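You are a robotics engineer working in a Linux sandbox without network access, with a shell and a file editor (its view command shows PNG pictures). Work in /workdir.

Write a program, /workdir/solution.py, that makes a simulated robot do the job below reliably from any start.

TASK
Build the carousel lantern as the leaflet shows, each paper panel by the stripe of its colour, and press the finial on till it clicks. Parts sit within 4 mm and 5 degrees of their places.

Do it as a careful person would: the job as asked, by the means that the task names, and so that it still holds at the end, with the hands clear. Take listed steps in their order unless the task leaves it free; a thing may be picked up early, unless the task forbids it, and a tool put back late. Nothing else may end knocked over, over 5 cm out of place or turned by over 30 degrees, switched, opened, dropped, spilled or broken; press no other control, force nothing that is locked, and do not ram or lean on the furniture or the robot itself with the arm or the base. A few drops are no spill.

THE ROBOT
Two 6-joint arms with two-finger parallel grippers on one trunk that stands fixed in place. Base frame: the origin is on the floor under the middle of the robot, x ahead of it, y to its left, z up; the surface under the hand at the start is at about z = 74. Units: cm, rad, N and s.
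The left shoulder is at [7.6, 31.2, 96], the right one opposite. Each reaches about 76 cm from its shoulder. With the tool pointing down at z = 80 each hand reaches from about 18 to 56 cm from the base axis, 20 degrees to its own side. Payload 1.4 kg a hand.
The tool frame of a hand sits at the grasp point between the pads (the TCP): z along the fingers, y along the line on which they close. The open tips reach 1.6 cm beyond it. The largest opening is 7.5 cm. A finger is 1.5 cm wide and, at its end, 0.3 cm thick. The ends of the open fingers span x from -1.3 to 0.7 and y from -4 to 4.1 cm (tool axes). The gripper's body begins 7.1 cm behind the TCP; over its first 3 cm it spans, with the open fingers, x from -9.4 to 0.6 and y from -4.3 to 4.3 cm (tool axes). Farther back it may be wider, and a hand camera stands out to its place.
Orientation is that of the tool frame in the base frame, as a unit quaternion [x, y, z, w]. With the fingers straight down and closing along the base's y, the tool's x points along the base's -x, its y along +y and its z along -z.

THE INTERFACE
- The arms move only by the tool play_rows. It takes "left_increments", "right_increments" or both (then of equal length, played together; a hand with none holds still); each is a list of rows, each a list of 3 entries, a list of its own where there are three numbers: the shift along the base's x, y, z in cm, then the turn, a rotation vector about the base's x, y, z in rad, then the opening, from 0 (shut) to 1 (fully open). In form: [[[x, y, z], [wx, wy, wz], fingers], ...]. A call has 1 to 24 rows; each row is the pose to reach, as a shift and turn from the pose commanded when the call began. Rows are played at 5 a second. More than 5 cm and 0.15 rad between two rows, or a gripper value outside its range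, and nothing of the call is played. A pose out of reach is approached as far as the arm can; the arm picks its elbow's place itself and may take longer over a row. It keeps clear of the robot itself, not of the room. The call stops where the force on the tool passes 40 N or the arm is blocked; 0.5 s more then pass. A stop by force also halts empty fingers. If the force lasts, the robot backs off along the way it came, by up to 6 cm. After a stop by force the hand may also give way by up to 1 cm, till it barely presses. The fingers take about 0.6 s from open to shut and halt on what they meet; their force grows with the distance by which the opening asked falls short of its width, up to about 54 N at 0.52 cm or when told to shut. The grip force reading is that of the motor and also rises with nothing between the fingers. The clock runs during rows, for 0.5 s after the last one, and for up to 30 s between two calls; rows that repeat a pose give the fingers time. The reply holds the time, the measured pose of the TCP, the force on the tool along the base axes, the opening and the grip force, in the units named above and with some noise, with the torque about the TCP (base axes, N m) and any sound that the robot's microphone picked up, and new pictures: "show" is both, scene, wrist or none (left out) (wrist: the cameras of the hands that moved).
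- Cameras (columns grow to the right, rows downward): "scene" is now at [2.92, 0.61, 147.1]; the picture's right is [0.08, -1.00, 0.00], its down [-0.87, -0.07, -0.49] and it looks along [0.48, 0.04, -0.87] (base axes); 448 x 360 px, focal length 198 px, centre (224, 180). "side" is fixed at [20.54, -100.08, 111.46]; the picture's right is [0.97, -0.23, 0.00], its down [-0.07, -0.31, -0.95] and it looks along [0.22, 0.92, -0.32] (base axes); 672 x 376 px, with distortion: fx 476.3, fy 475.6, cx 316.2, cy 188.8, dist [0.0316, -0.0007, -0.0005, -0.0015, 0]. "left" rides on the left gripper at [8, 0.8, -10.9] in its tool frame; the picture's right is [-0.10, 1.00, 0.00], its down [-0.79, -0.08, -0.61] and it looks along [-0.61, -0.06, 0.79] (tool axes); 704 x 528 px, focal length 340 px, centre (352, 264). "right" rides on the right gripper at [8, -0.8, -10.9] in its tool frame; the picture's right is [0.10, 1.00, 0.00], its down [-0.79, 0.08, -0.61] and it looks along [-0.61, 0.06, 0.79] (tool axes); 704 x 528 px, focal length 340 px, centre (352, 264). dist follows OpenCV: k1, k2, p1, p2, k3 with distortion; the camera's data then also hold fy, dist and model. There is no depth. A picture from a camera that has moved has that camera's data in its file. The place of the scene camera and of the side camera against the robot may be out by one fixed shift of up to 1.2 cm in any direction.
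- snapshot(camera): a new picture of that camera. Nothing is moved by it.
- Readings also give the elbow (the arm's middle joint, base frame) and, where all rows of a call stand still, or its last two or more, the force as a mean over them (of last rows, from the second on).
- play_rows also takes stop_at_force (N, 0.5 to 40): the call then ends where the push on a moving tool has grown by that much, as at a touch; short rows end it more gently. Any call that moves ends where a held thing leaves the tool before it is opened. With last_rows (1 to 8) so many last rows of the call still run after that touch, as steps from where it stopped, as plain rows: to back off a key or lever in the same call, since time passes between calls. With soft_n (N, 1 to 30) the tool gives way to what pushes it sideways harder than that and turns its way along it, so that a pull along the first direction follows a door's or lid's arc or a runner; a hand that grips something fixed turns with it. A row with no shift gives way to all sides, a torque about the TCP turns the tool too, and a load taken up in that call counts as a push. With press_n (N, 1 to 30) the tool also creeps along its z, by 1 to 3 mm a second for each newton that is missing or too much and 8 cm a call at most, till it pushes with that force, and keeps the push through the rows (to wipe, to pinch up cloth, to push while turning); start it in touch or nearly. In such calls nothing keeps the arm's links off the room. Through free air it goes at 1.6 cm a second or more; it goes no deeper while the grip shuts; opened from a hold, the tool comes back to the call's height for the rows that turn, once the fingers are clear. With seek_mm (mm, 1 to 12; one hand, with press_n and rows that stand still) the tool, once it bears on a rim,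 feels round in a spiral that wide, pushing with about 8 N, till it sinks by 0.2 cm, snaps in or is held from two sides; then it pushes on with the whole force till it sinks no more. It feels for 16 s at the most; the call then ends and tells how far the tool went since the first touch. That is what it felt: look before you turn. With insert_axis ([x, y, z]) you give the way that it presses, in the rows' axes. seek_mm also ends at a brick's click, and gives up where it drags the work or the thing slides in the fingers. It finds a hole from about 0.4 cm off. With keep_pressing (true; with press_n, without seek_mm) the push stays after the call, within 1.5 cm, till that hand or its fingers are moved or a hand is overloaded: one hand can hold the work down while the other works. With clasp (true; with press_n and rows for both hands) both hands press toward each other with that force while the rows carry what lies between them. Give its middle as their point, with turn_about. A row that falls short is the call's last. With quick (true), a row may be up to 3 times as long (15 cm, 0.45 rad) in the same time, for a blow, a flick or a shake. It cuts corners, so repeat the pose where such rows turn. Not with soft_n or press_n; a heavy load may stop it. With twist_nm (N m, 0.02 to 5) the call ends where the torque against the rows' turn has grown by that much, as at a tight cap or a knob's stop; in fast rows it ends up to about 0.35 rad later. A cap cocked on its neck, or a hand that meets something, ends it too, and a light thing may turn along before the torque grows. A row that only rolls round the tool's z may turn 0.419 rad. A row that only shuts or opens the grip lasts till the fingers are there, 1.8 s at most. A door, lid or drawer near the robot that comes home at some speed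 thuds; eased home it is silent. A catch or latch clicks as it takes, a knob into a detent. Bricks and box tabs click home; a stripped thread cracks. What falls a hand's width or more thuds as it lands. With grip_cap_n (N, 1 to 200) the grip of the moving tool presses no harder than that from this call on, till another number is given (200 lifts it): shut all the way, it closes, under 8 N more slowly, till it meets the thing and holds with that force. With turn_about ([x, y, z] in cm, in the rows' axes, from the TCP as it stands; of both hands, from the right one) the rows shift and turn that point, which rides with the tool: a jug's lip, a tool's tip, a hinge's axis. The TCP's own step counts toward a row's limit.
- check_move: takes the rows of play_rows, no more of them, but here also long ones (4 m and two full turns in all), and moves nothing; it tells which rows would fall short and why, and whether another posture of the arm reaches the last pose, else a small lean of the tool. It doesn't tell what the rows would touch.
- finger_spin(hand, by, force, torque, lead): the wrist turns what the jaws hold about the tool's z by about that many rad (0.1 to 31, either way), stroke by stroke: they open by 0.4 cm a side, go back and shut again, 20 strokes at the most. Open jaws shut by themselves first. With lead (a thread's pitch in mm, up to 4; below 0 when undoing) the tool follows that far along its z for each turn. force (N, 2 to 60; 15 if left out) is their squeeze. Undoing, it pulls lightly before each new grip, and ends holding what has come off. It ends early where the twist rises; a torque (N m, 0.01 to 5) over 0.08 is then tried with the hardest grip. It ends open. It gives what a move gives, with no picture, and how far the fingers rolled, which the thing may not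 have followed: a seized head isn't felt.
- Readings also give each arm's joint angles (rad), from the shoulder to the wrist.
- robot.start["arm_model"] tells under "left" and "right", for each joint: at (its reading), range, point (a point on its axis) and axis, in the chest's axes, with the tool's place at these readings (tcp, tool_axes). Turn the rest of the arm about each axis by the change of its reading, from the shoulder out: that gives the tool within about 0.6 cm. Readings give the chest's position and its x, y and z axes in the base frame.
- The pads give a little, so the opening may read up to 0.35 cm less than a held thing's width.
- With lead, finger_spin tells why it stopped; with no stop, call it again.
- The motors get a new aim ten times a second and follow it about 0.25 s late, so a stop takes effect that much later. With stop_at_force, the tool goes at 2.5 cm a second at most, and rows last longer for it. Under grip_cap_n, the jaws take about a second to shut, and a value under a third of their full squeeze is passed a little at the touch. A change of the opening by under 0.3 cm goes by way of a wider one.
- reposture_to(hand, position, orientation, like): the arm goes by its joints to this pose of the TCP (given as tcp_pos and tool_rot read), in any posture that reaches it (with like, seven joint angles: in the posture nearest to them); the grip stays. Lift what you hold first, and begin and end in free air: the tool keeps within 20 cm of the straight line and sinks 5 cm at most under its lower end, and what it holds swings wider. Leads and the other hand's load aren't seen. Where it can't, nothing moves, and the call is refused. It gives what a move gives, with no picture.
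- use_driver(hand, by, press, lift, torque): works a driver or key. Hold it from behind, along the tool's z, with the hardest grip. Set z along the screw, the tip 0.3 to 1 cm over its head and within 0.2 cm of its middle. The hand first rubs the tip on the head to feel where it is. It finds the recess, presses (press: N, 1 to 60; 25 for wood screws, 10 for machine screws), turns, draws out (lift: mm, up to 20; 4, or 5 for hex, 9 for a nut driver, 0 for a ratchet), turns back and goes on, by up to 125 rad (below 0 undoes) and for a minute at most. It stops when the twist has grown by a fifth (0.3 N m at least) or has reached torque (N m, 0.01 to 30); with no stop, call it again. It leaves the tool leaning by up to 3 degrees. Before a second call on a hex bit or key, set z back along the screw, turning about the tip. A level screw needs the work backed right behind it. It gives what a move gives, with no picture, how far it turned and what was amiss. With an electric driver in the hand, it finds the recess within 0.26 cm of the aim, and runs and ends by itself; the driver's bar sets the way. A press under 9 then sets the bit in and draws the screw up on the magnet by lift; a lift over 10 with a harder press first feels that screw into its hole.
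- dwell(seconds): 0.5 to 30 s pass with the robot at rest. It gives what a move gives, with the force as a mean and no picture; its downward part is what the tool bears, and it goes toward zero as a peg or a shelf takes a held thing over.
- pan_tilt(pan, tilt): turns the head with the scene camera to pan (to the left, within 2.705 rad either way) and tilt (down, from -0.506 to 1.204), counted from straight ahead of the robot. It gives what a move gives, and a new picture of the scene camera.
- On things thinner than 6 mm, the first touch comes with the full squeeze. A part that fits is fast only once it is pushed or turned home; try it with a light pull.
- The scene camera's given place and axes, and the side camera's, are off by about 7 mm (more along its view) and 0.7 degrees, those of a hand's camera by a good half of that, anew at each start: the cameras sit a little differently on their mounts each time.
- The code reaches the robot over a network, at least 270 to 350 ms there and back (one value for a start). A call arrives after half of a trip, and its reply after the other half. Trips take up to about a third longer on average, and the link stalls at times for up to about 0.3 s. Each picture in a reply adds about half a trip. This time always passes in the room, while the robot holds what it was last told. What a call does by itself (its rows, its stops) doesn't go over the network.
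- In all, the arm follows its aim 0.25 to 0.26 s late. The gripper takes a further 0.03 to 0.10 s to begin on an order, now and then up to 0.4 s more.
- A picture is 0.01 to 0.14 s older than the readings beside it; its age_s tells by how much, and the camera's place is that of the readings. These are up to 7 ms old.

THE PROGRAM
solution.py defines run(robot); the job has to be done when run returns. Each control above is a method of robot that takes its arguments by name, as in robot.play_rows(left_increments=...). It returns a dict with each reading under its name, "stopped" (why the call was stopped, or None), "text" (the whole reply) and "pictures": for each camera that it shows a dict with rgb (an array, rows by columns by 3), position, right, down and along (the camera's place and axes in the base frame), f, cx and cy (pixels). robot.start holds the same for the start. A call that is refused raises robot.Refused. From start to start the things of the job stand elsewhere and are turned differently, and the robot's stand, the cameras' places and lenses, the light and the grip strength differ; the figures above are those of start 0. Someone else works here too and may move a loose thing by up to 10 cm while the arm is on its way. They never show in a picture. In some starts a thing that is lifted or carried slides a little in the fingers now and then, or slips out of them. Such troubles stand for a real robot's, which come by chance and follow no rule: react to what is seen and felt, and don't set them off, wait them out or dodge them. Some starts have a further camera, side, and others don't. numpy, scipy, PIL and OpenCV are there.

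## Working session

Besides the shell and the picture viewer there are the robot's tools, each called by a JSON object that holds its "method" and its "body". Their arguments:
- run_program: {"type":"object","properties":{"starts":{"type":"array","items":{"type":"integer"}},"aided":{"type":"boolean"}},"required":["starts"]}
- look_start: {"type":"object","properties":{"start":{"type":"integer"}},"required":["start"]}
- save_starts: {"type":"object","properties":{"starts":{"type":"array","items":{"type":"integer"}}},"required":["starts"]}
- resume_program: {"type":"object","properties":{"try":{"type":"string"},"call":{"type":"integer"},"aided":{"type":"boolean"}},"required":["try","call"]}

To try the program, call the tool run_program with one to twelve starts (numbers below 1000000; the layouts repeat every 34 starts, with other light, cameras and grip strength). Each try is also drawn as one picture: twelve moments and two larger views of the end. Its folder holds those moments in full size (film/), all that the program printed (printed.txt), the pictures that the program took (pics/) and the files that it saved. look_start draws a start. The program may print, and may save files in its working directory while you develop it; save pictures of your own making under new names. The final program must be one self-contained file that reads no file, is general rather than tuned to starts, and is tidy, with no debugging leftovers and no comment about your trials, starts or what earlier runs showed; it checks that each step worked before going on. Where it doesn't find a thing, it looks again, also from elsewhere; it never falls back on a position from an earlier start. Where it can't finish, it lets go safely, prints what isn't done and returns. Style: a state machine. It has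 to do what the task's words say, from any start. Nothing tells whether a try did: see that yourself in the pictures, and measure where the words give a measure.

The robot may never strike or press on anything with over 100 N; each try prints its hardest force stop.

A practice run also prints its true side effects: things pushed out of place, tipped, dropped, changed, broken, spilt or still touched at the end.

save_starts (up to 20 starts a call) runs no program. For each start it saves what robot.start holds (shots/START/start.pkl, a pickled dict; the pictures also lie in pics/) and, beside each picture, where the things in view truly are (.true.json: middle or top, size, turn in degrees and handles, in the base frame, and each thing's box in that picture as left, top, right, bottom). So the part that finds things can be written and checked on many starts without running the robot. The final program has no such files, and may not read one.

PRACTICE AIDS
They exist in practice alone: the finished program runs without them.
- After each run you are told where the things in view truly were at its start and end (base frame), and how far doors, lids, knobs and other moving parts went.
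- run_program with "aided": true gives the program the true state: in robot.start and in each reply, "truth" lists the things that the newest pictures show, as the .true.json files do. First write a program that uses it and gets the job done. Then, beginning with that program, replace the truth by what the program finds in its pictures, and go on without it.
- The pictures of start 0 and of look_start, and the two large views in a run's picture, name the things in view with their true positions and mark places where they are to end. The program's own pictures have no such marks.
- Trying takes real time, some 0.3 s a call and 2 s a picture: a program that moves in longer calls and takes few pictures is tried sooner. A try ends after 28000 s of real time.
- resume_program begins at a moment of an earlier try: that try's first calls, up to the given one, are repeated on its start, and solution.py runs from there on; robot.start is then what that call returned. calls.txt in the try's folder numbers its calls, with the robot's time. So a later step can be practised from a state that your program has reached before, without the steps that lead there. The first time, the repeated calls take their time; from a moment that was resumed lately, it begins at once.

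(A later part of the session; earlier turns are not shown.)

```bash
cd /workdir; cat src/parts.py
```

```text
# ---------------------------------------------------------------- the parts, and how they may be held

UNNOTICED = np.array([0.08, 0.08, 0.08, 0.008, 0.008, 0.008])      # how far anything may have shifted unseen
SLIDE = np.array([0.1, 0.03, 0.1, 0.006, 0.04, 0.006])             # how a part shifts between the pads (tool axes)
SNUG = np.array([0.03, 0.03, 0.01, 0.003, 0.003, 0.02])            # the play of a tenon in its hole
ON_EDGE = (0.4, 0.22)                                              # how a part on uneven ground is raised and tilted


@contextlib.contextmanager
def supposing(thing, T, is_placed=False):
    """For a while the thing counts as standing at this pose."""
    before = thing.parent, thing.local, thing.is_placed
    thing.parent, thing.local, thing.is_placed = None, T, is_placed
    try:
        yield
    finally:
        thing.parent, thing.local, thing.is_placed = before


def resting(height, count=1, span=2 * math.pi, lean=0.0):
    """A way to rest on a level surface: with the origin this high, leaning so far, and turned in equal steps."""
    yaws = (np.arange(count) - (count - 1) / 2) * span / count
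    return [np.array([pose(height * UP, rot_z(yaw) @ rot_y(lean)) for yaw in yaws])]


class Thing(Body):
    """Something on the table. It is searched for in steps of `step`; its height and tilt vary by `wobble`."""

    proof, hue_proof = GOOD_FIT, 0.25     # how well its outline and its colours have to fit where it is first found

    def __init__(self, kit, name, shape, rests, step, wobble=(0.003, 1e-4)):
        super().__init__(kit.world, name, shape)
        self.kit, self.rests, self.step, self.wobble = kit, rests, step, wobble
        self.balls = shape_balls(shape)
        self.is_stowed = False      # it stands in a hole or a slot, and moves only with its parent
        self.is_missed = False      # it has to be looked for before it is used
        self.is_placed, self.last_seen = False, None
        self.slid = HERE            # how far the robot has slid it

    def all_balls(self, T):
        """Balls that fill the thing and its riders when it has this pose."""
        return np.vstack([moved_balls(T @ local, member.balls) for member, local in self.family()])

    def forget(self):
        """It is not where it was thought to be."""
        self.last_seen = self.pose()[:3, 3]
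        self.parent, self.local, self.is_stowed, self.is_snug = None, None, False, False

    def on_the_level(self, shift, turn, wobble):
        """The covariance of a move over the surface that the thing stands on."""
        return self.spread((shift, shift, wobble[0], wobble[1], wobble[1], turn), pose(self.pose()[:3, 3]))

    def leeway(self):
        """Covariances of how it may have moved since it was last seen: as a rule, and at worst."""
        return self.on_the_level(0.08, 0.008, (0.003, 1e-4)), self.on_the_level(1.2, 0.1, self.wobble)

    def is_sure(self):
        base = self.kit.base
        return self.is_known() and base.is_known() and np.trace(self.world.doubt(base, self)[:3, :3]) < 0.45 ** 2


class Grip:
    """A tool pose in a part's frame that puts the pads, this far beyond the TCP, on a point."""

    def __init__(self, point, yaw, pitch, depth, cost=0.0, roll=0):
        R = down(yaw * DEGREE, pitch * DEGREE, roll * DEGREE)
        self.pose, self.cost = pose(np.array(point, float) - depth * R[:, 2], R), cost + abs(roll) / 6


class Part(Thing):
    """A piece of the lantern. Its `tips` go `entry` deep into its place; it is lifted by `lift` to come free."""

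    sides, width, spare, force = 24, 1.0, 2.4, 54
    lift, entry, tips = 2.0, 1.0, [(0.0, 0.0, 0.0)]
    aim = (0.08, 0.08, 0.2, 0.03, 0.03, 0.3)      # how well it is lined up over its place
    ways_in = ("plain", "stir")
    fits_snugly, has_flanks = False, True

    def __init__(self, kit, name, shape, rests, step=0.8, wobble=(0.03, 0.005)):
        super().__init__(kit, name, shape, rests, step, wobble)
        self.turns = [pose(turn=rot_z(2 * math.pi * k / self.sides)) for k in range(self.sides)]
        self.mouth = pose(np.mean(self.tips, 0))
        self.home, self.bad_holds = None, []
        body = Solids([(shape, HERE)])
        hand = kit.rig.arms[0].hand_balls(self.width + self.spare)
        self.grips = [g for g in self.ways_to_hold() if body.gap(moved_balls(g.pose, hand)) > 0.25]

    def ways_to_hold(self):
        raise NotImplementedError

    def places(self):
        """The poses in which the part may end."""
        raise NotImplementedError

    def next_places(self):
        return self.places()

    def bearers(self):
        """The things to be measured when the part goes to its place."""
        return [self.kit.base]

    def rise(self):
        """How far it has to be lifted to come free."""
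        return max(self.lift, self.entry + 1.0) if self.parent is self.kit.base else self.lift

    def squared(self, hold):
        """What becomes of a hold when the pads have centred the part and turned it square to themselves."""
        across = hold[:3, 1] * [1.0, 1.0, 0.0]
        across = unit(across if self.sides > 4 else across * (np.abs(across) == np.abs(across).max()))
        R, pads = rot(np.cross(hold[:3, 1], across)) @ hold[:3, :3], apply(hold, UP)
        return pose(pads - (pads @ across) * across - R[:, 2], R)

    def come_square(self, arm):
        """Takes in that the part lies flat between the pads of the hand that holds it."""
        hold = self.squared(inv(self.local))
        pads = pose(apply(hold, UP), np.array([np.cross(hold[:3, 1], UP), hold[:3, 1], UP]).T)
        A = adjoint(inv(pads))
        firmness = np.square([0.0, 1 / 0.06, 0.0, self.has_flanks / 0.012, 0.0, (self.sides <= 4) / 0.012])
        self.world.measure(arm, self, inv(hold), (A.T * firmness) @ A, np.zeros(6))

    def nearest_place(self, goal):
        """The end pose, as now known, that is most like this one."""
        place = min(self.places(), key=lambda T: distance(T, goal))
        if self.sides > 4:
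            return place @ pose(turn=rot_z(yaw_of(inv(place) @ goal)))
        return min((place @ turn for turn in self.turns), key=lambda T: angle(T, goal))

    def over(self, goal):
        """How far the tips are from where they belong: the most that one is off to the side, and too high."""
        miss = apply(inv(goal) @ self.pose(), self.tips) - self.tips
        return float(np.hypot(miss[:, 0], miss[:, 1]).max()), float(miss[:, 2].max())

    def is_in(self, goal):
        aside, height = self.over(goal)
        return aside < 0.35 and height < self.entry - 0.27

    def is_right(self):
        """Whether it sits in its place, with a margin to what is asked."""
        goal, middle = self.nearest_place(self.pose()), pose(self.balls[:, :3].mean(0))
        return (max(distance(goal, self.pose()), distance(goal @ middle, self.pose() @ middle)) < 0.33
                and angle(goal, self.pose()) < 4.5 * DEGREE)

    def leeway(self):
        unnoticed = self.spread(UNNOTICED)
        if isinstance(self.parent, Arm):
            slide = self.spread(SLIDE, self.parent.tool)
            return slide + 0.1 * unnoticed, 30 * slide
        if self.is_stowed:
            return (0.1 * unnoticed, 0 * unnoticed) if self.is_snug else (unnoticed, 9 * unnoticed)
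        return unnoticed, self.on_the_level(1.0, 0.1, ON_EDGE)


class Light(Part):
    sides, width, spare, force, entry, proof = 36, 3.6, 2.0, 30, WELL_DEPTH, 0.74
    aim = (0.08, 0.08, 0.2, 0.04, 0.04, 0.3)

    def ways_to_hold(self):
        return [Grip((0, 0, 1.25 + 0.004 * abs(pitch)), 0, pitch, 1.2, abs(pitch - 20) / 20, roll)
                for pitch in (-30, -15, 0, 15, 28, 38, 46) for roll in (0, -9, 9, -17, 17)]

    def places(self):
        wells = [self.kit.base.pose() @ pose((0, y, -WELL_DEPTH)) for y in (-WELL, WELL)]
        taken = [light.pose() for light in self.kit.lights if light.is_placed and light is not self]
        return [well for well in wells if all(distance(well, T) > 2.5 for T in taken)]


class Spindle(Part):
    width, lift, entry, tips = 1.6, TENON + 1.0, TENON, [(0.0, 0.0, -TENON)]
    ways_in, fits_snugly = ("stir",), True

    def ways_to_hold(self):
        return [Grip((0, 0, 1.9), 0, pitch, 0.6, abs(pitch - 28) / 20) for pitch in (-30, -15, 15, 28, 38, 46, 78)]

    def places(self):
        return [self.kit.base.pose()]


class Carousel(Part):
    width, lift, entry, tips = 1.4, 4.5, 1.5, [(0.0, 0.0, -1.5)]

    def ways_to_hold(self):
        return [Grip((0, 0, 1.3), 0, pitch, 0.9, abs(pitch - 15) / 20) for pitch in (0, 15, 28, 38, 46)]

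    def places(self):
        return [pose(apply(self.kit.spindle.pose(), SPINDLE_HEIGHT * UP), self.kit.base.pose()[:3, :3])]

    def bearers(self):
        return [self.kit.base, self.kit.spindle]


class Post(Part):
    sides, width, spare, lift, entry, tips = 1, 1.8, 2.0, TENON + 1.0, TENON, [(0.0, 0.0, -TENON)]
    aim = (0.08, 0.08, 0.2, 0.03, 0.03, 0.025)
    ways_in, fits_snugly = ("stir", "lean"), True

    def ways_to_hold(self):
        return [Grip((0, 0, z), yaw, pitch, 0.3, z / 5 + abs(pitch - 28) / 25) for yaw in (0, 90, 180, 270)
                for z in (4, 6.5, 9, 11.5) for pitch in (-70, -55, -40, -20, 0, 15, 28, 40, 52, 65, 78)]

    def places(self):
        sockets = [self.kit.base.pose() @ pose(turn=rot_z(k * QUARTER)) @ pose((-SOCKET, SOCKET, 0)) for k in range(4)]
        taken = [post.pose() for post in self.kit.posts if post.is_placed and post is not self]
        return [socket for socket in sockets if all(distance(socket, T) > 2.5 for T in taken)]

    def next_places(self):
        """The socket that is hardest to get at from the rack's side, while few posts are in the way."""
        side = math.copysign(0.5, self.kit.rack.pose()[1, 3])
        return [max(self.places(), key=lambda T: T[0, 3] - side * T[1, 3])]


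class Panel(Part):
    sides, width, spare, lift, entry = 2, 0.35, 2.4, 3.6, POST_HEIGHT
    tips = [(0.0, -PANEL_HALF, 0.0), (0.0, PANEL_HALF, 0.0)]
    aim = (0.06, 0.08, 0.2, 0.015, 0.03, 0.008)
    ways_in = ("plain", "rock", "plain", "stir")

    def __init__(self, kit, colour):
        super().__init__(kit, colour + " panel", panel_shape(colour), resting(0.17, 24, lean=QUARTER), 1.2)
        self.colour = colour

    def ways_to_hold(self):
        return [Grip((0, y, PANEL_HEIGHT - 0.7), 90, pitch, 0.8, abs(y) / 4 + abs(pitch - 15) / 40)
                for y in (-4.5, -2.2, 0, 2.2, 4.5) for pitch in (-45, -30, -15, 0, 15, 30, 45, 55, 65, 75)]

    def places(self):
        return [self.kit.base.pose() @ pose(turn=rot_z(STRIPES.index(self.colour) * QUARTER)) @ pose((SOCKET, 0, 0))]


class Frame(Part):
    sides, width, spare, lift, entry = 4, 1.8, 2.4, 2.5, 1.3
    tips = [(x, y, 0.0) for x in (-SOCKET, SOCKET) for y in (-SOCKET, SOCKET)]
    aim = (0.1, 0.1, 0.2, 0.015, 0.015, 0.01)

    def ways_to_hold(self):
        return [Grip((x, 0, 0.62 + 0.003 * pitch), 0, pitch, 1.25, abs(pitch - 10) / 20)
                for x in (-3.1, 2.4) for pitch in (0, 12, 24, 36)]

    def places(self):
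        return [self.kit.base.pose() @ pose((0, 0, POST_HEIGHT))]


class Finial(Part):
    width, spare, entry, proof, has_flanks = 2.8, 2.0, 1.0, 0.78, False

    def ways_to_hold(self):
        return [Grip((0, 0, 2.05), 0, pitch, 0.8, abs(pitch - 10) / 20) for pitch in range(-105, 121, 15)]

    def places(self):
        return [self.kit.frame.pose() @ pose((0, 0, FRAME_THICKNESS))]

    def bearers(self):
        return [self.kit.base, self.kit.frame]


class Bar(Part):
    """The rack's bar, which holds the posts and serves as a handle."""

    sides, width, spare, lift = 2, 3.2, 2.0, 0.0

    def ways_to_hold(self):
        return [Grip((x, 0, 1.35), 0, pitch, 0.9, abs(pitch - 20) / 20)
                for x in (-9.5, -5.8, 0, 5.8, 9.5) for pitch in (0, 15, 28, 40)]


class Kit:
    """All things on the table, and the search for them in a picture."""

    def __init__(self, rig):
        self.rig, self.world = rig, rig.world
        self.trunk = Body(self.world, "trunk", trunk_shape())
        self.world.put(self.trunk, HERE, np.zeros(6))
        self.table = Thing(self, "table", table_shape(), resting(0.0, 5, 0.25), 2.0)
        self.table.proof = FAIR_FIT
        self.leaflet = Thing(self, "leaflet", leaflet_shape(), resting(0.0, 9, 0.9, 0.49), 2.0, (0.3, 0.02))
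        self.base = Thing(self, "base", base_shape(), resting(BASE_TOP - TABLE_Z, 36), 1.5)
        self.rack = Thing(self, "rack", rack_shape(), resting(BOARD_TOP - TABLE_Z, 36), 1.5)
        self.tray = Thing(self, "tray", tray_shape(), resting(BOARD_TOP - TABLE_Z, 9, 1.2), 1.5)
        self.lights = [Light(self, "tea light %d" % k, light_shape(), resting(0.0)) for k in (1, 2)]
        self.spindle = Spindle(self, "spindle", spindle_shape(), resting(0.8, 24, lean=QUARTER))
        self.carousel = Carousel(self, "carousel", carousel_shape(), resting(5.8) + resting(3.6), 1.0, (0.7, 0.06))
        self.posts = [Post(self, "post %d" % k, post_shape(), resting(0.9, 36, lean=QUARTER)) for k in (1, 2, 3, 4)]
        self.panels = [Panel(self, colour) for colour in RACK_ORDER]
        self.frame = Frame(self, "top frame", frame_shape(), resting(0.9, 12, QUARTER), 1.0, (0.4, 0.05))
        self.finial = Finial(self, "finial", finial_shape(), resting(0.0) + resting(1.35, 16, lean=QUARTER))
        self.steps = [self.lights, [self.spindle], [self.carousel], self.posts, self.panels, [self.frame], [self.finial]]
        self.steps = [list(s) for s in self.steps]  #D
        self.parts = [part for step in self.steps for part in step]

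        self.stow(Bar(self, "rack's bar", bar_shape(), []), self.rack, pose((0, BAR_Y, 0)), 0.1 * SNUG)
        self.stow(self.spindle, self.rack, pose((*SPINDLE_AT, TENON + 0.05)), 1.3 * SNUG)
        for post, x in zip(self.posts, RACK_SLOTS):
            self.stow(post, self.rack, pose((x, BAR_Y, TENON + 0.05)), 1.3 * SNUG)
        self.stow_panels()

    def stow(self, part, parent, local, sigma, is_snug=True):
        self.world.put(part, local, sigma, parent)
        part.is_stowed, part.is_snug = True, is_snug

    def stow_panels(self):
        for panel, x in zip(self.panels, RACK_SLOTS):
            self.stow(panel, self.rack, pose((x, PANEL_Y, 0)), (0.08, 0.12, 0.02, 0.002, 0.03, 0.01), False)

    def sort_panels(self, picture):
        """Tells by their colours which panel stands in which slot of the rack."""
        slots = np.array([inv(picture.camera.pose()) @ panel.pose() for panel in self.panels])
        scores = {panel: picture.colour_score(panel.shape.spots[panel.shape.spots[:, 2] > 10], slots, 1.0)
                  for panel in self.panels}
        self.panels[:] = max(itertools.permutations(self.panels),
                             key=lambda order: sum(scores[panel][k] for k, panel in enumerate(order)))
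        log('  order', [p.colour for p in self.panels], np.array([scores[p] for p in self.panels]))  #D
        self.stow_panels()

    def fix(self, part):
        """The part is in its place for good."""
        if part.fits_snugly:
            self.stow(part, self.base, inv(self.base.pose()) @ part.nearest_place(part.pose()), SNUG)
        part.is_placed = part.is_stowed = True

    def to_do(self):
        return [part for part in self.parts if not part.is_placed]

    def next_parts(self):
        """What is left of the first step that is not done."""
        steps = [[part for part in step if not part.is_placed] for step in self.steps]
        return next((step for step in steps if step), [])

    def loose(self):
        """What stands about by itself, the big things first."""
        parts = [part for part in self.parts if not part.is_stowed and not isinstance(part.parent, Arm)]
        return [self.base, self.rack, self.tray] + parts

    def loose_near(self, point):
        return [thing for thing in self.loose() if thing.is_known()
                and balls_gap(moved_balls(thing.pose(), thing.balls), np.array([[*point[:2], TABLE_Z, 0.0]])) < 13.0]

    def on_the_table(self, points):
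        if not self.table.is_known():
            return np.ones(len(points), bool)
        return (np.abs(apply(inv(self.table.pose()), points)[:, :2]) < TABLE_HALF).all(1)

    def grid(self, step, centre=None):
        """Points of the table within the robot's view, or near a point."""
        low, high = ((17, -75), (85, 62)) if centre is None else (centre[:2] - 13, centre[:2] + 13)
        points = np.mgrid[low[0]:high[0]:step, low[1]:high[1]:step, TABLE_Z:TABLE_Z + 1].reshape(3, -1).T
        return points[self.on_the_table(points)]

    def carriers(self, thing, points):
        """For points of the table: the height of the surface that this thing would find there, and whose it is."""
        heights, owners = np.full(len(points), TABLE_Z), np.full(len(points), None)
        boards = [(self.tray, BOARD_HALF), (self.rack, BOARD_HALF)]
        for carrier, half in boards + [(self.base, BASE_HALF)] * (thing.last_seen is not None):
            if isinstance(thing, Part) and carrier.is_known():
                on = (np.abs(apply(inv(carrier.pose()), points)[:, :2]) < half).all(1)
                heights[on], owners[on] = carrier.pose()[2, 3], carrier
        return heights, owners

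    def resting_poses(self, thing, rest, points):
        """The poses in which a thing rests in this way at these points of the table."""
        points = np.column_stack([points[:, :2], self.carriers(thing, points)[0]])
        poses = np.tile(rest, (len(points), 1, 1))
        poses[:, :3, 3] += np.repeat(points, len(rest), 0)
        return poses

    def beside(self, thing):
        """The solids of all else that stands on the table."""
        return Solids([(b.shape, b.pose()) for b in self.world.things()
                       if not b.rides_on(thing) and b not in (self.table, self.trunk)])

    def guesses(self, picture, thing, centre=None):
        """The likeliest poses of a thing by the colours in a picture, where no other thing stands; the best first."""
        others, points, found = self.beside(thing), self.grid(thing.step, centre), []
        for rest in thing.rests:
            some = picture.likeliest(thing, self.resting_poses(thing, rest, points), thing.step)
            log('    guess', thing.name, [(round(s, 2), *T[:2, 3].round().tolist()) for s, T in some])  #D
            if isinstance(thing, Part):
                some = [(score, T) for score, T in some if others.gap(moved_balls(T, thing.balls)) > -0.9
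                        and picture.frames(apply(T, thing.balls[:, :3])).all()]
            found += [(score, T) for score, T in some if score > 0.7 * some[0][0]]
        return [T for _, T in sorted(found, key=lambda guess: -guess[0])]

    def discover(self, picture, thing, centre=None):
        """Searches a picture for a thing and measures it; the world stays as it is if the thing is not found."""
        options = []
        for T in self.guesses(picture, thing, centre):
            heights, owners = self.carriers(thing, around(T[:3, 3], 1.7))
            wobble = np.maximum(thing.wobble, ON_EDGE) if np.ptp(heights) > 0.1 else thing.wobble
            with supposing(thing, T):
                sighting = Sighting(picture, thing, thing.on_the_level(thing.step, 0.12, wobble))
            log('      try', T[:3, 3], np.degrees(tilt_of(T)), sighting.found, sighting.found and sighting.colour())  #D
            if sighting.found > thing.proof and sighting.colour() > thing.hue_proof:
                options.append((0.06 * tilt_of(T) - sighting.found, T, sighting, owners[-1]))
        if options:
            _, T, sighting, owner = cheapest(options)
            self.world.put(thing, T, np.zeros(6))
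            sighting.take_in(True)
            if owner in (self.rack, self.base):
                self.world.attach(thing, owner)
            log('    FOUND', thing.name, sighting.found, show(thing.pose()))  #D
        return bool(options)

    def spot(self, picture, thing):
        """Measures a thing where it is thought to be or, if it is loose and not there, nearby."""
        if not thing.is_known():
            return self.discover(picture, thing)
        found = picture.locate(thing)
        if found is False and thing in self.loose():
            return self.discover(picture, thing, thing.pose()[:3, 3])
        return found
```

```bash
cd /workdir; cat src/choice.py src/job.py
```

```text
# ---------------------------------------------------------------- choosing hands and grips

HOVER = 1.8
NOBODY = np.zeros((0, 4))
PASSING = 7.0      # the cost of passing a part from hand to hand
MEETING = np.array([36.0, 0.0, 102.0])


def effort(room, *tools, lenient=False):
    """A cost for having the tool at all these poses; infinite where it cannot be."""
    joints = [room.arm.joints_for(T) for T in tools]
    cost = max(strain(room.arm, q, 0.025 if lenient else 0.055) for q in joints)
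    for q in joints if cost < math.inf else ():
        gap = room.gap(q)
        if gap < (-0.15 if lenient else 0.05):
            return math.inf
        cost += 1.5 * max(0.0, 0.8 - gap)
    return cost


def picks(part):
    """The ways in which the part can be taken, the best first: cost, arm, hold and grip.

    A hold is the tool's pose in the part's frame.
    """
    found = []
    for arm in part.kit.rig.arms:
        room = Room(arm, part.width + part.spare, ignore=[part], partner=NOBODY)
        for grip, turn in itertools.product(part.grips, part.turns):
            tool = part.pose() @ turn @ grip.pose
            if arm.margin(arm.joints_for(tool)) > 0.0:
                cost = effort(room, tool, backed_off(tool), shifted(tool, part.rise() * UP))
                cost += sum(4.0 for bad in part.bad_holds if distance(bad, tool) < 2.0 and angle(bad, tool) < 0.35)
                if cost < math.inf:
                    found.append((cost + grip.cost, arm, turn @ grip.pose, grip))
    return sorted(found, key=lambda option: option[0])


class Placing:
    """The ways in which the hands can get a part to one of some places."""

    def __init__(self, part, places):
        self.part, self.places, self.rig = part, places, part.kit.rig
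        self.rooms = {arm: Room(arm, part.width + part.spare / 2, ignore=[part], partner=NOBODY) for arm in self.rig.arms}
        self.hands = {arm: arm.hand_balls(part.width + part.spare) for arm in self.rig.arms}
        self.by_grip = {}

    def direct(self, arm, hold, lenient=False):
        """The least cost of placing the part with this hold, and the part's pose then."""
        options = []
        for goal in (place @ turn for place in self.places for turn in self.part.turns):
            tool = goal @ hold
            above = shifted(tool, (self.part.entry + HOVER) * UP)
            options.append((effort(self.rooms[arm], tool, backed_off(tool, 2.5), above, lenient=lenient), goal))
        return cheapest(options)

    def cost(self, arm, grip):
        if (arm, grip) not in self.by_grip:
            self.by_grip[arm, grip] = self.direct(arm, self.part.squared(grip.pose))[0]
        return self.by_grip[arm, grip]

    def least_cost(self, enough=2.5):
        """The cost of placing the part in the best grip for that, or in one that is good enough."""
        least = math.inf
        for grip, arm in itertools.product(sorted(self.part.grips, key=lambda grip: grip.cost), self.rig.arms):
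            if least > enough:
                least = min(least, self.cost(arm, grip))
        return least

    def passing(self, starts, limit=math.inf):
        """The best way on from one of these (cost, arm, hold) by the other hand.

        Gives the cost, that arm and hold, the other hand's hold and the part's pose when it is passed.
        """
        part, best, tried = self.part, (limit,), 0
        if min((start[0] for start in starts), default=math.inf) + PASSING >= limit:
            return (math.inf,)
        pairs = [(cost + PASSING + grip.cost + self.cost(self.rig.other(arm), grip), arm, hold, turn @ grip.pose)
                 for cost, arm, hold in starts for grip in part.grips for turn in part.turns[::1 + part.sides // 12]]
        for cost, arm, hold, new_hold in sorted(pairs, key=lambda pair: pair[0])[:4000]:
            if cost + 1.0 >= best[0] or tried > 40:
                break
            if self.has_room(arm, hold, new_hold):
                price, *meeting = self.meeting(arm, hold, new_hold)
                best, tried = cheapest([best, (cost + price, arm, hold, new_hold, *meeting)]), tried + 1
        return best if len(best) > 1 else (math.inf,)

    def passing_twice(self, starts):
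        """The same, where the part has to come back to the first hand in a new hold."""
        new_holds = [turn @ grip.pose for grip in self.part.grips for turn in self.part.turns[::1 + self.part.sides // 6]]
        for cost, arm, hold in starts[:8] if self.least_cost() < math.inf else ():
            middles = [(cost + PASSING, self.rig.other(arm), new) for new in new_holds if self.has_room(arm, hold, new)]
            for _ in range(4):
                best = self.passing(middles)
                if best[0] == math.inf:
                    break
                price, *meeting = self.meeting(arm, hold, best[2])
                if price < math.inf:
                    return best[0] + price, arm, hold, best[2], *meeting
                middles = [middle for middle in middles if middle[2] is not best[2]]
        return (math.inf,)

    def has_room(self, giver, hold, new_hold):
        """Whether both hands can have hold of the part at once, and each can back off."""
        return all(balls_gap(moved_balls(backed_off(hold, one), self.hands[giver]),
                             moved_balls(backed_off(new_hold, two), self.hands[self.rig.other(giver)])) > 1.5
                   for one, two in ((0.0, 0.0), (0.0, BACK_OFF), (BACK_OFF, 0.0)))

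    def meeting(self, giver, hold, new_hold):
        """The best pose of the part for the other hand to take it in: cost and pose."""
        taker, part = self.rig.other(giver), self.part
        easy = [down(-0.9 * SIDE[arm.hand], 0.8) @ T[:3, :3].T for arm, T in ((giver, hold), (taker, new_hold))]
        mean = Rotation.from_matrix(easy).mean().as_matrix()
        options = []
        for scatter in RANDOM.normal(size=(300, 6)).clip(-2, 2) * [4.0, 4.0, 3.0, 0.5, 0.5, 0.5]:
            T = pose(MEETING + scatter[:3], rot(scatter[3:]) @ mean) @ pose(-(hold[:3, 3] + new_hold[:3, 3]) / 2)
            cost = strain(giver, giver.joints_for(T @ hold)) + 0.6 * tilt_of(T)
            if cost < math.inf:
                options.append((cost + strain(taker, taker.joints_for(T @ new_hold)), T))
        for cost, T in sorted(options, key=lambda option: option[0])[:25]:
            for arm, mine, theirs in ((giver, hold, new_hold), (taker, new_hold, hold)):
                if cost < math.inf:
                    waiting = self.rig.other(arm)
                    partner = waiting.balls(waiting.joints_for(T @ theirs), waiting.hand_balls(part.width))
                    room = Room(arm, part.width + part.spare, ignore=[part], partner=partner)
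                    cost += effort(room, T @ mine, backed_off(T @ mine))
            if cost < math.inf and self.rooms[giver].solids.gap(moved_balls(T, part.balls)) > 2.0:
                return cost, T
        return (math.inf,)

    def best_way(self, starts, direct):
        best = cheapest([direct, self.passing(starts, direct[0])])
        return best if best[0] < math.inf else self.passing_twice(starts)

    def best_pick(self):
        """The best way to begin: cost, arm and hold."""
        starts = picks(self.part)
        direct = cheapest([(cost + self.cost(arm, grip), arm, hold) for cost, arm, hold, grip in starts])
        return self.best_way([start[:3] for start in starts[:60]], direct)[:3]


# ---------------------------------------------------------------- choosing how to slide the rack or the base

SLIDES = sorted(((x, y, 0.0) for x in np.arange(-12.0, 3.0, 2.0) for y in np.arange(-10.0, 11.0, 2.5) if x or y),
                key=np.linalg.norm)


def can_slide(carrier, goal):
    """Whether the carrier gets to this pose over the table without running into anything."""
    kit = carrier.kit
    others, table = kit.beside(carrier), Solids([(b.shape, b.pose()) for b in (kit.table, kit.trunk) if b.is_known()])
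    least = min(others.gap(carrier.all_balls(carrier.pose())) - 0.05, 1.0)
    for share in np.linspace(0.0, 1.0, int(distance(carrier.pose(), goal)) + 2)[1:]:
        balls = carrier.all_balls(between(carrier.pose(), goal, share))
        if others.gap(balls) < least or table.gap(balls + [0, 0, 1.5, 0]) < 1.0:
            return False
    return bool(kit.on_the_table(balls[:, :3]).mean() > 0.9)


def best_handle(carrier, goal):
    """The best way to drag the carrier to this pose by something that sits in it: cost, arm, handle and hold."""
    options = []
    for handle in (member for member, _ in carrier.family() if member.is_snug and member.parent is carrier):
        for cost, arm, hold, _ in picks(handle)[:40]:
            for share in (0.5, 1.0, 1.15):
                with supposing(carrier, between(carrier.pose(), goal, share)):
                    room, tool = Room(arm, handle.width + handle.spare, ignore=[handle], partner=NOBODY), handle.pose() @ hold
                    cost += effort(room, tool, backed_off(tool)) / 3
            options.append((cost + 0.5 * (tool[2, 3] - TABLE_Z), arm, handle, hold))
    return cheapest(options)


def best_slide(carrier, hardship, enough):
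    """Where to slide the carrier so that the hardship (a cost) is least; None if it is best left where it is."""
    options = [(hardship(), None)]
    for shift in SLIDES if options[0][0] > enough else ():
        price, goal = 1.0 + 0.5 * np.linalg.norm(shift), shifted(carrier.pose(), shift)
        if price + enough / 2 > cheapest(options)[0]:
            break
        if can_slide(carrier, goal):
            with supposing(carrier, goal):
                cost = price + hardship()
            log('  slide', carrier.name, np.array(shift), cost)  #D
            if cost < cheapest(options)[0] and best_handle(carrier, goal)[0] < math.inf:
                options.append((cost, goal))
    return cheapest(options)[1]


def hardest_placing(kit):
    """The cost of the hardest of all placings that are yet to come."""
    worst = 0.0
    with contextlib.ExitStack() as built:
        for part in kit.to_do():
            place = part.next_places()[0]
            if worst < math.inf:
                worst = max(worst, Placing(part, [place]).least_cost())
            built.enter_context(supposing(part, place, True))
    return worst


# ---------------------------------------------------------------- the job, as a state machine

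State = enum.Enum("State", "SURVEY CHOOSE FIND MAKE_WAY TAKE PASS_ON BRING FIT SEAT CLICK RELEASE CHECK "
                           "DRAW_NEAR TIDY INSPECT RECOVER SET_DOWN GIVE_UP PARK DONE")
PATIENCE = 7.0      # the setbacks allowed for one part
TRIES = 6           # the tries at a hole before the part is lifted and viewed anew


class Job:
    """Each state is a method that does one step, checks it, and gives the next state."""

    def __init__(self, robot):
        self.rig = Rig(robot)
        self.kit = Kit(self.rig)
        self.hands = Hands(self.kit)
        self.search = Search(self.hands)
        self.part, self.sought, self.plan = None, None, None
        self.arms, self.goal, self.tries = [], None, 0
        self.is_surveyed, self.searched = False, set()
        self.setbacks = collections.Counter()
        self.trouble = None

    def run(self):
        state = State.SURVEY
        while state is not State.DONE:
            log('==', state.name, self.part and self.part.name, 'cpu', _time.process_time())  #D
            try:
                state = getattr(self, state.name.lower())()
            except Exception as trouble:
                log('TROUBLE', repr(trouble) if isinstance(trouble, Trouble) else _tb.format_exc())  #D
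                state = self.after_trouble(state, trouble)
        self.report()

    def after_trouble(self, state, trouble):
        if state in (State.GIVE_UP, State.PARK):
            return State.PARK if state is State.GIVE_UP else State.DONE
        self.trouble = trouble
        self.setbacks[self.part] += 0.4 if isinstance(trouble, Changed) else 1.0
        return State.RECOVER if self.setbacks[self.part] < PATIENCE else State.GIVE_UP

    def holder(self):
        return next((arm for arm in self.rig.arms if arm.held is not None), None)

    def report(self):
        left = [part.name for part in self.kit.to_do()]
        if left:
            print("Not done: %s (%s)." % (", ".join(left), self.trouble))
        else:
            print("The lantern is built and the finial has clicked.")
        if self.rack_is_off():
            print("Not done: the rack is not back in its place.")

    def rack_is_off(self):
        rack = self.kit.rack
        return rack.is_known() and distance(rack.slid @ rack.pose(), rack.pose()) > 2.5

    # ---- getting ready

    def survey(self):
        if not self.search.overview():
            raise Trouble("the base or the rack is not found")
        self.search.calibrate()
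        if not self.search.read_rack():
            self.search.find(self.kit.rack)
            raise Trouble("the rack is not seen clearly")
        self.is_surveyed = True
        return State.CHOOSE

    def choose(self):
        """Picks the next part, the hand for it and the grip."""
        kit = self.kit
        parts = kit.next_parts()
        if not parts:
            return State.TIDY
        if self.part not in parts:
            self.part = parts[0]
        missing = [thing for thing in kit.loose() if isinstance(thing, Part) and not thing.is_known()
                   and thing not in self.searched]
        missing += [thing for thing in (kit.base, kit.rack) if thing.is_missed]
        missing += [part for part in parts if part in kit.loose() and (part.is_missed or not part.is_sure())]
        if missing:
            self.sought = missing[0]
            return State.FIND
        parts = sorted(parts, key=lambda part: (part is not self.part or not self.setbacks[part], part.pose()[0, 3]))
        for part in parts:
            cost, *plan = Placing(part, part.next_places()).best_pick()
            log('pick', part.name, cost, plan and plan[0].hand)  #D
            if cost < math.inf:
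                self.part, self.plan = part, plan
                return State.TAKE
        self.part = parts[0]
        return State.MAKE_WAY

    def find(self):
        self.searched.add(self.sought)
        if not self.search.find(self.sought) and (self.sought in self.kit.next_parts() or self.sought.is_missed):
            self.setbacks[self.part] += 2.0
            raise Trouble("the %s is not found" % self.sought.name)
        return State.CHOOSE

    def make_way(self):
        """No hand can do the part as things stand: the rack or the base is slid a little."""
        kit, part = self.kit, self.part
        if Placing(part, part.next_places()).least_cost() == math.inf:
            carrier, goal = kit.base, best_slide(kit.base, lambda: hardest_placing(kit), 5.0)
        else:
            carrier, goal = kit.rack, best_slide(kit.rack, lambda: Placing(part, part.next_places()).best_pick()[0], 8.0)
        if goal is None:
            part.is_missed = True
            raise Trouble("no hand can bring the %s to its place" % part.name)
        self.setbacks[part] += 0.4
        self.hands.drag(carrier, goal)
        return State.CHOOSE if self.setbacks[part] < PATIENCE else State.GIVE_UP

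    def draw_near(self):
        """With the spindle as a handle, draws the base to where all the rest can be placed."""
        goal = best_slide(self.kit.base, lambda: hardest_placing(self.kit), 5.0)
        if goal is not None:
            self.hands.drag(self.kit.base, goal)
        return State.CHOOSE

    # ---- one part

    def take(self):
        arm, hold = self.plan
        self.hands.take(arm, self.part, hold)
        return State.BRING

    def bring(self):
        arm, part = self.holder(), self.part
        placing, hold = Placing(part, part.next_places()), inv(part.local)
        cost, goal = placing.direct(arm, hold)
        if cost == math.inf:
            cost, goal = placing.direct(arm, hold, lenient=True)
        way = placing.best_way([(0.0, arm, hold)], (cost,))
        log('way', cost, way[0], len(way))  #D
        if len(way) > 1:
            self.plan = way[3:]
            return State.PASS_ON
        if cost == math.inf:
            return State.SET_DOWN
        self.arms, self.goal = self.hands.bring(arm, goal, min(self.setbacks[part], 2.0))
        self.tries, self.rig.has_clicked = 0, False
        return State.FIT

    def pass_on(self):
        self.setbacks[self.part] += 0.3
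        self.hands.pass_on(self.holder(), *self.plan)
        return State.BRING if self.setbacks[self.part] < PATIENCE else State.GIVE_UP

    def fit(self):
        """One try at getting the part's tips into their place."""
        arm, part = self.arms[0], self.part
        way = part.ways_in[self.tries % len(part.ways_in)]
        if way == "lean" and self.hands.can_lean(arm, self.goal):
            self.goal = self.hands.lean_in(self.arms, self.goal)
        else:
            offset = 0.1 * (self.tries > 1) * rot_z(RANDOM.uniform(0.0, 2 * math.pi))[0]
            self.goal = self.hands.lower_in(self.arms, self.goal, "stir" if way == "lean" else way, offset)
        log('>> FIT', way, part.name, show(inv(self.goal @ pose(part.entry * UP) @ part.mouth) @ part.pose() @ part.mouth), np.array(part.over(self.goal)))  #D
        if part.is_in(self.goal) or self.rig.has_clicked:
            return State.SEAT
        self.tries += 1
        if self.tries == TRIES:
            raise Trouble("the %s does not go into its place" % part.name)
        self.hands.lift_out(arm, self.goal, 1.2)
        return State.FIT

    def seat(self):
        """Lowers the part to the bottom of its place, a few centimetres at a time."""
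        arm, part = self.arms[0], self.part
        height = part.over(self.goal)[1]
        aim = height - 3.2 if height > 4.0 else -0.2
        self.hands.carry(arm, [shifted(self.goal, aim * UP)], 0.5 if height > 4.0 else 0.3)
        self.goal = self.hands.measure(self.arms, self.goal)
        if aim < 0.0 and part.over(self.goal)[1] > 0.25 and part is not self.kit.finial:
            arm.press(part.local, 3.0)
            self.goal = self.hands.measure(self.arms, self.goal)
        aside, now = part.over(self.goal)
        log('>> SEAT', part.name, show(inv(self.goal) @ part.pose()), aside, now, np.array(arm.reply[arm.hand + '_contact_force']))  #D
        if part is self.kit.finial:
            return State.CLICK
        if aside > 0.6 or now > (height - 1.0 if aim > 0.0 else 0.45):
            raise Trouble("the %s sticks on its way down" % part.name)
        return State.SEAT if aim > 0.0 else State.RELEASE

    def click(self):
        for force in (4.0, 8.0, 12.0, 17.0):
            if not self.rig.has_clicked:
                self.arms[0].press(self.part.local, force)
        if not self.rig.has_clicked:
            raise Trouble("the finial does not click")
        return State.RELEASE

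    def release(self):
        self.hands.let_go(self.arms[0], self.kit.base)
        return State.CHECK

    def check(self):
        """Sees whether the part stays in its place with the hand away."""
        part = self.part
        found = [self.hands.look(arm, *part.bearers(), part)[part] for arm in self.arms]
        for azimuth in (-0.7, 0.7):
            if not (any(found) and part.is_right()):
                found.append(self.search.close_look(part, apply(part.pose(), part.balls[:, :3].mean(0)), azimuth)[1])
        log('>> CHECK', part.name, found, show(inv(part.nearest_place(part.pose())) @ part.pose()))  #D
        if not self.rig.has_clicked and not (any(found) and part.is_right()):
            part.is_missed = not any(found)
            raise Trouble("the %s does not sit right" % part.name)
        self.kit.fix(part)
        return State.DRAW_NEAR if part is self.kit.spindle else State.CHOOSE

    # ---- the end

    def tidy(self):
        """Slides the rack back, if it was drawn far."""
        rack, self.part = self.kit.rack, None
        if not self.rack_is_off():
            return State.INSPECT
        if not self.search.find(rack):
            raise Trouble("the rack is not found")
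        goals = [between(rack.pose(), inv(rack.slid) @ rack.pose(), share) for share in (1.0, 0.85, 0.7, 0.55)]
        goal = next((T for T in goals if can_slide(rack, T) and best_handle(rack, T)[0] < math.inf), None)
        if goal is None:
            return State.INSPECT
        self.setbacks[None] += 1.0
        self.hands.drag(rack, goal)
        return State.TIDY if self.setbacks[None] < PATIENCE else State.INSPECT

    def inspect(self):
        """A last look at the whole lantern, from both sides."""
        kit = self.kit
        for arm in self.rig.arms:
            wish = liking(-0.8 * SIDE[arm.hand], 60 * DEGREE)
            picture, _ = self.search.view(arm, around(kit.base.pose()[:3, 3] + 10 * UP, 8.0), 34.0, wish, kit.base)
            for part in kit.panels + [kit.frame, kit.finial] if picture is not None else ():
                picture.locate(part)
            self.hands.rest(arm)
        for part in kit.panels + [kit.frame, kit.finial]:
            log('>> END', part.name, show(inv(part.nearest_place(part.pose())) @ part.pose()))  #D
            if not part.is_right():
                part.is_placed, self.trouble = False, "it has shifted since it was placed"
        return State.PARK

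    def recover(self):
        for arm in self.rig.arms:
            self.hands.come_clear(arm)
        if not self.is_surveyed:
            return State.SURVEY
        return State.CHOOSE if self.holder() is None else State.BRING

    def set_down(self):
        """The part is of no use in this grip: it is laid down, to be taken anew."""
        self.setbacks[self.part] += 1.0
        self.hands.set_down(self.holder())
        return State.CHOOSE if self.setbacks[self.part] < PATIENCE else State.GIVE_UP

    def give_up(self):
        for arm in self.rig.arms:
            with contextlib.suppress(Trouble):
                self.hands.come_clear(arm)
            if arm.held is not None:
                self.hands.set_down(arm)
        if self.is_surveyed and self.part is not None and self.part not in (self.kit.spindle, self.kit.frame): log('SKIP', self.part.name); [s.remove(self.part) for s in self.kit.steps if self.part in s and s.__class__ is list]; self.part = None; return State.CHOOSE  #D
        return State.PARK

    def park(self):
        for arm in self.rig.arms:
            self.hands.rest(arm)
        return State.DONE


def run(robot):
    robot = instrument(robot)  #D
    Job(robot).run()
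```

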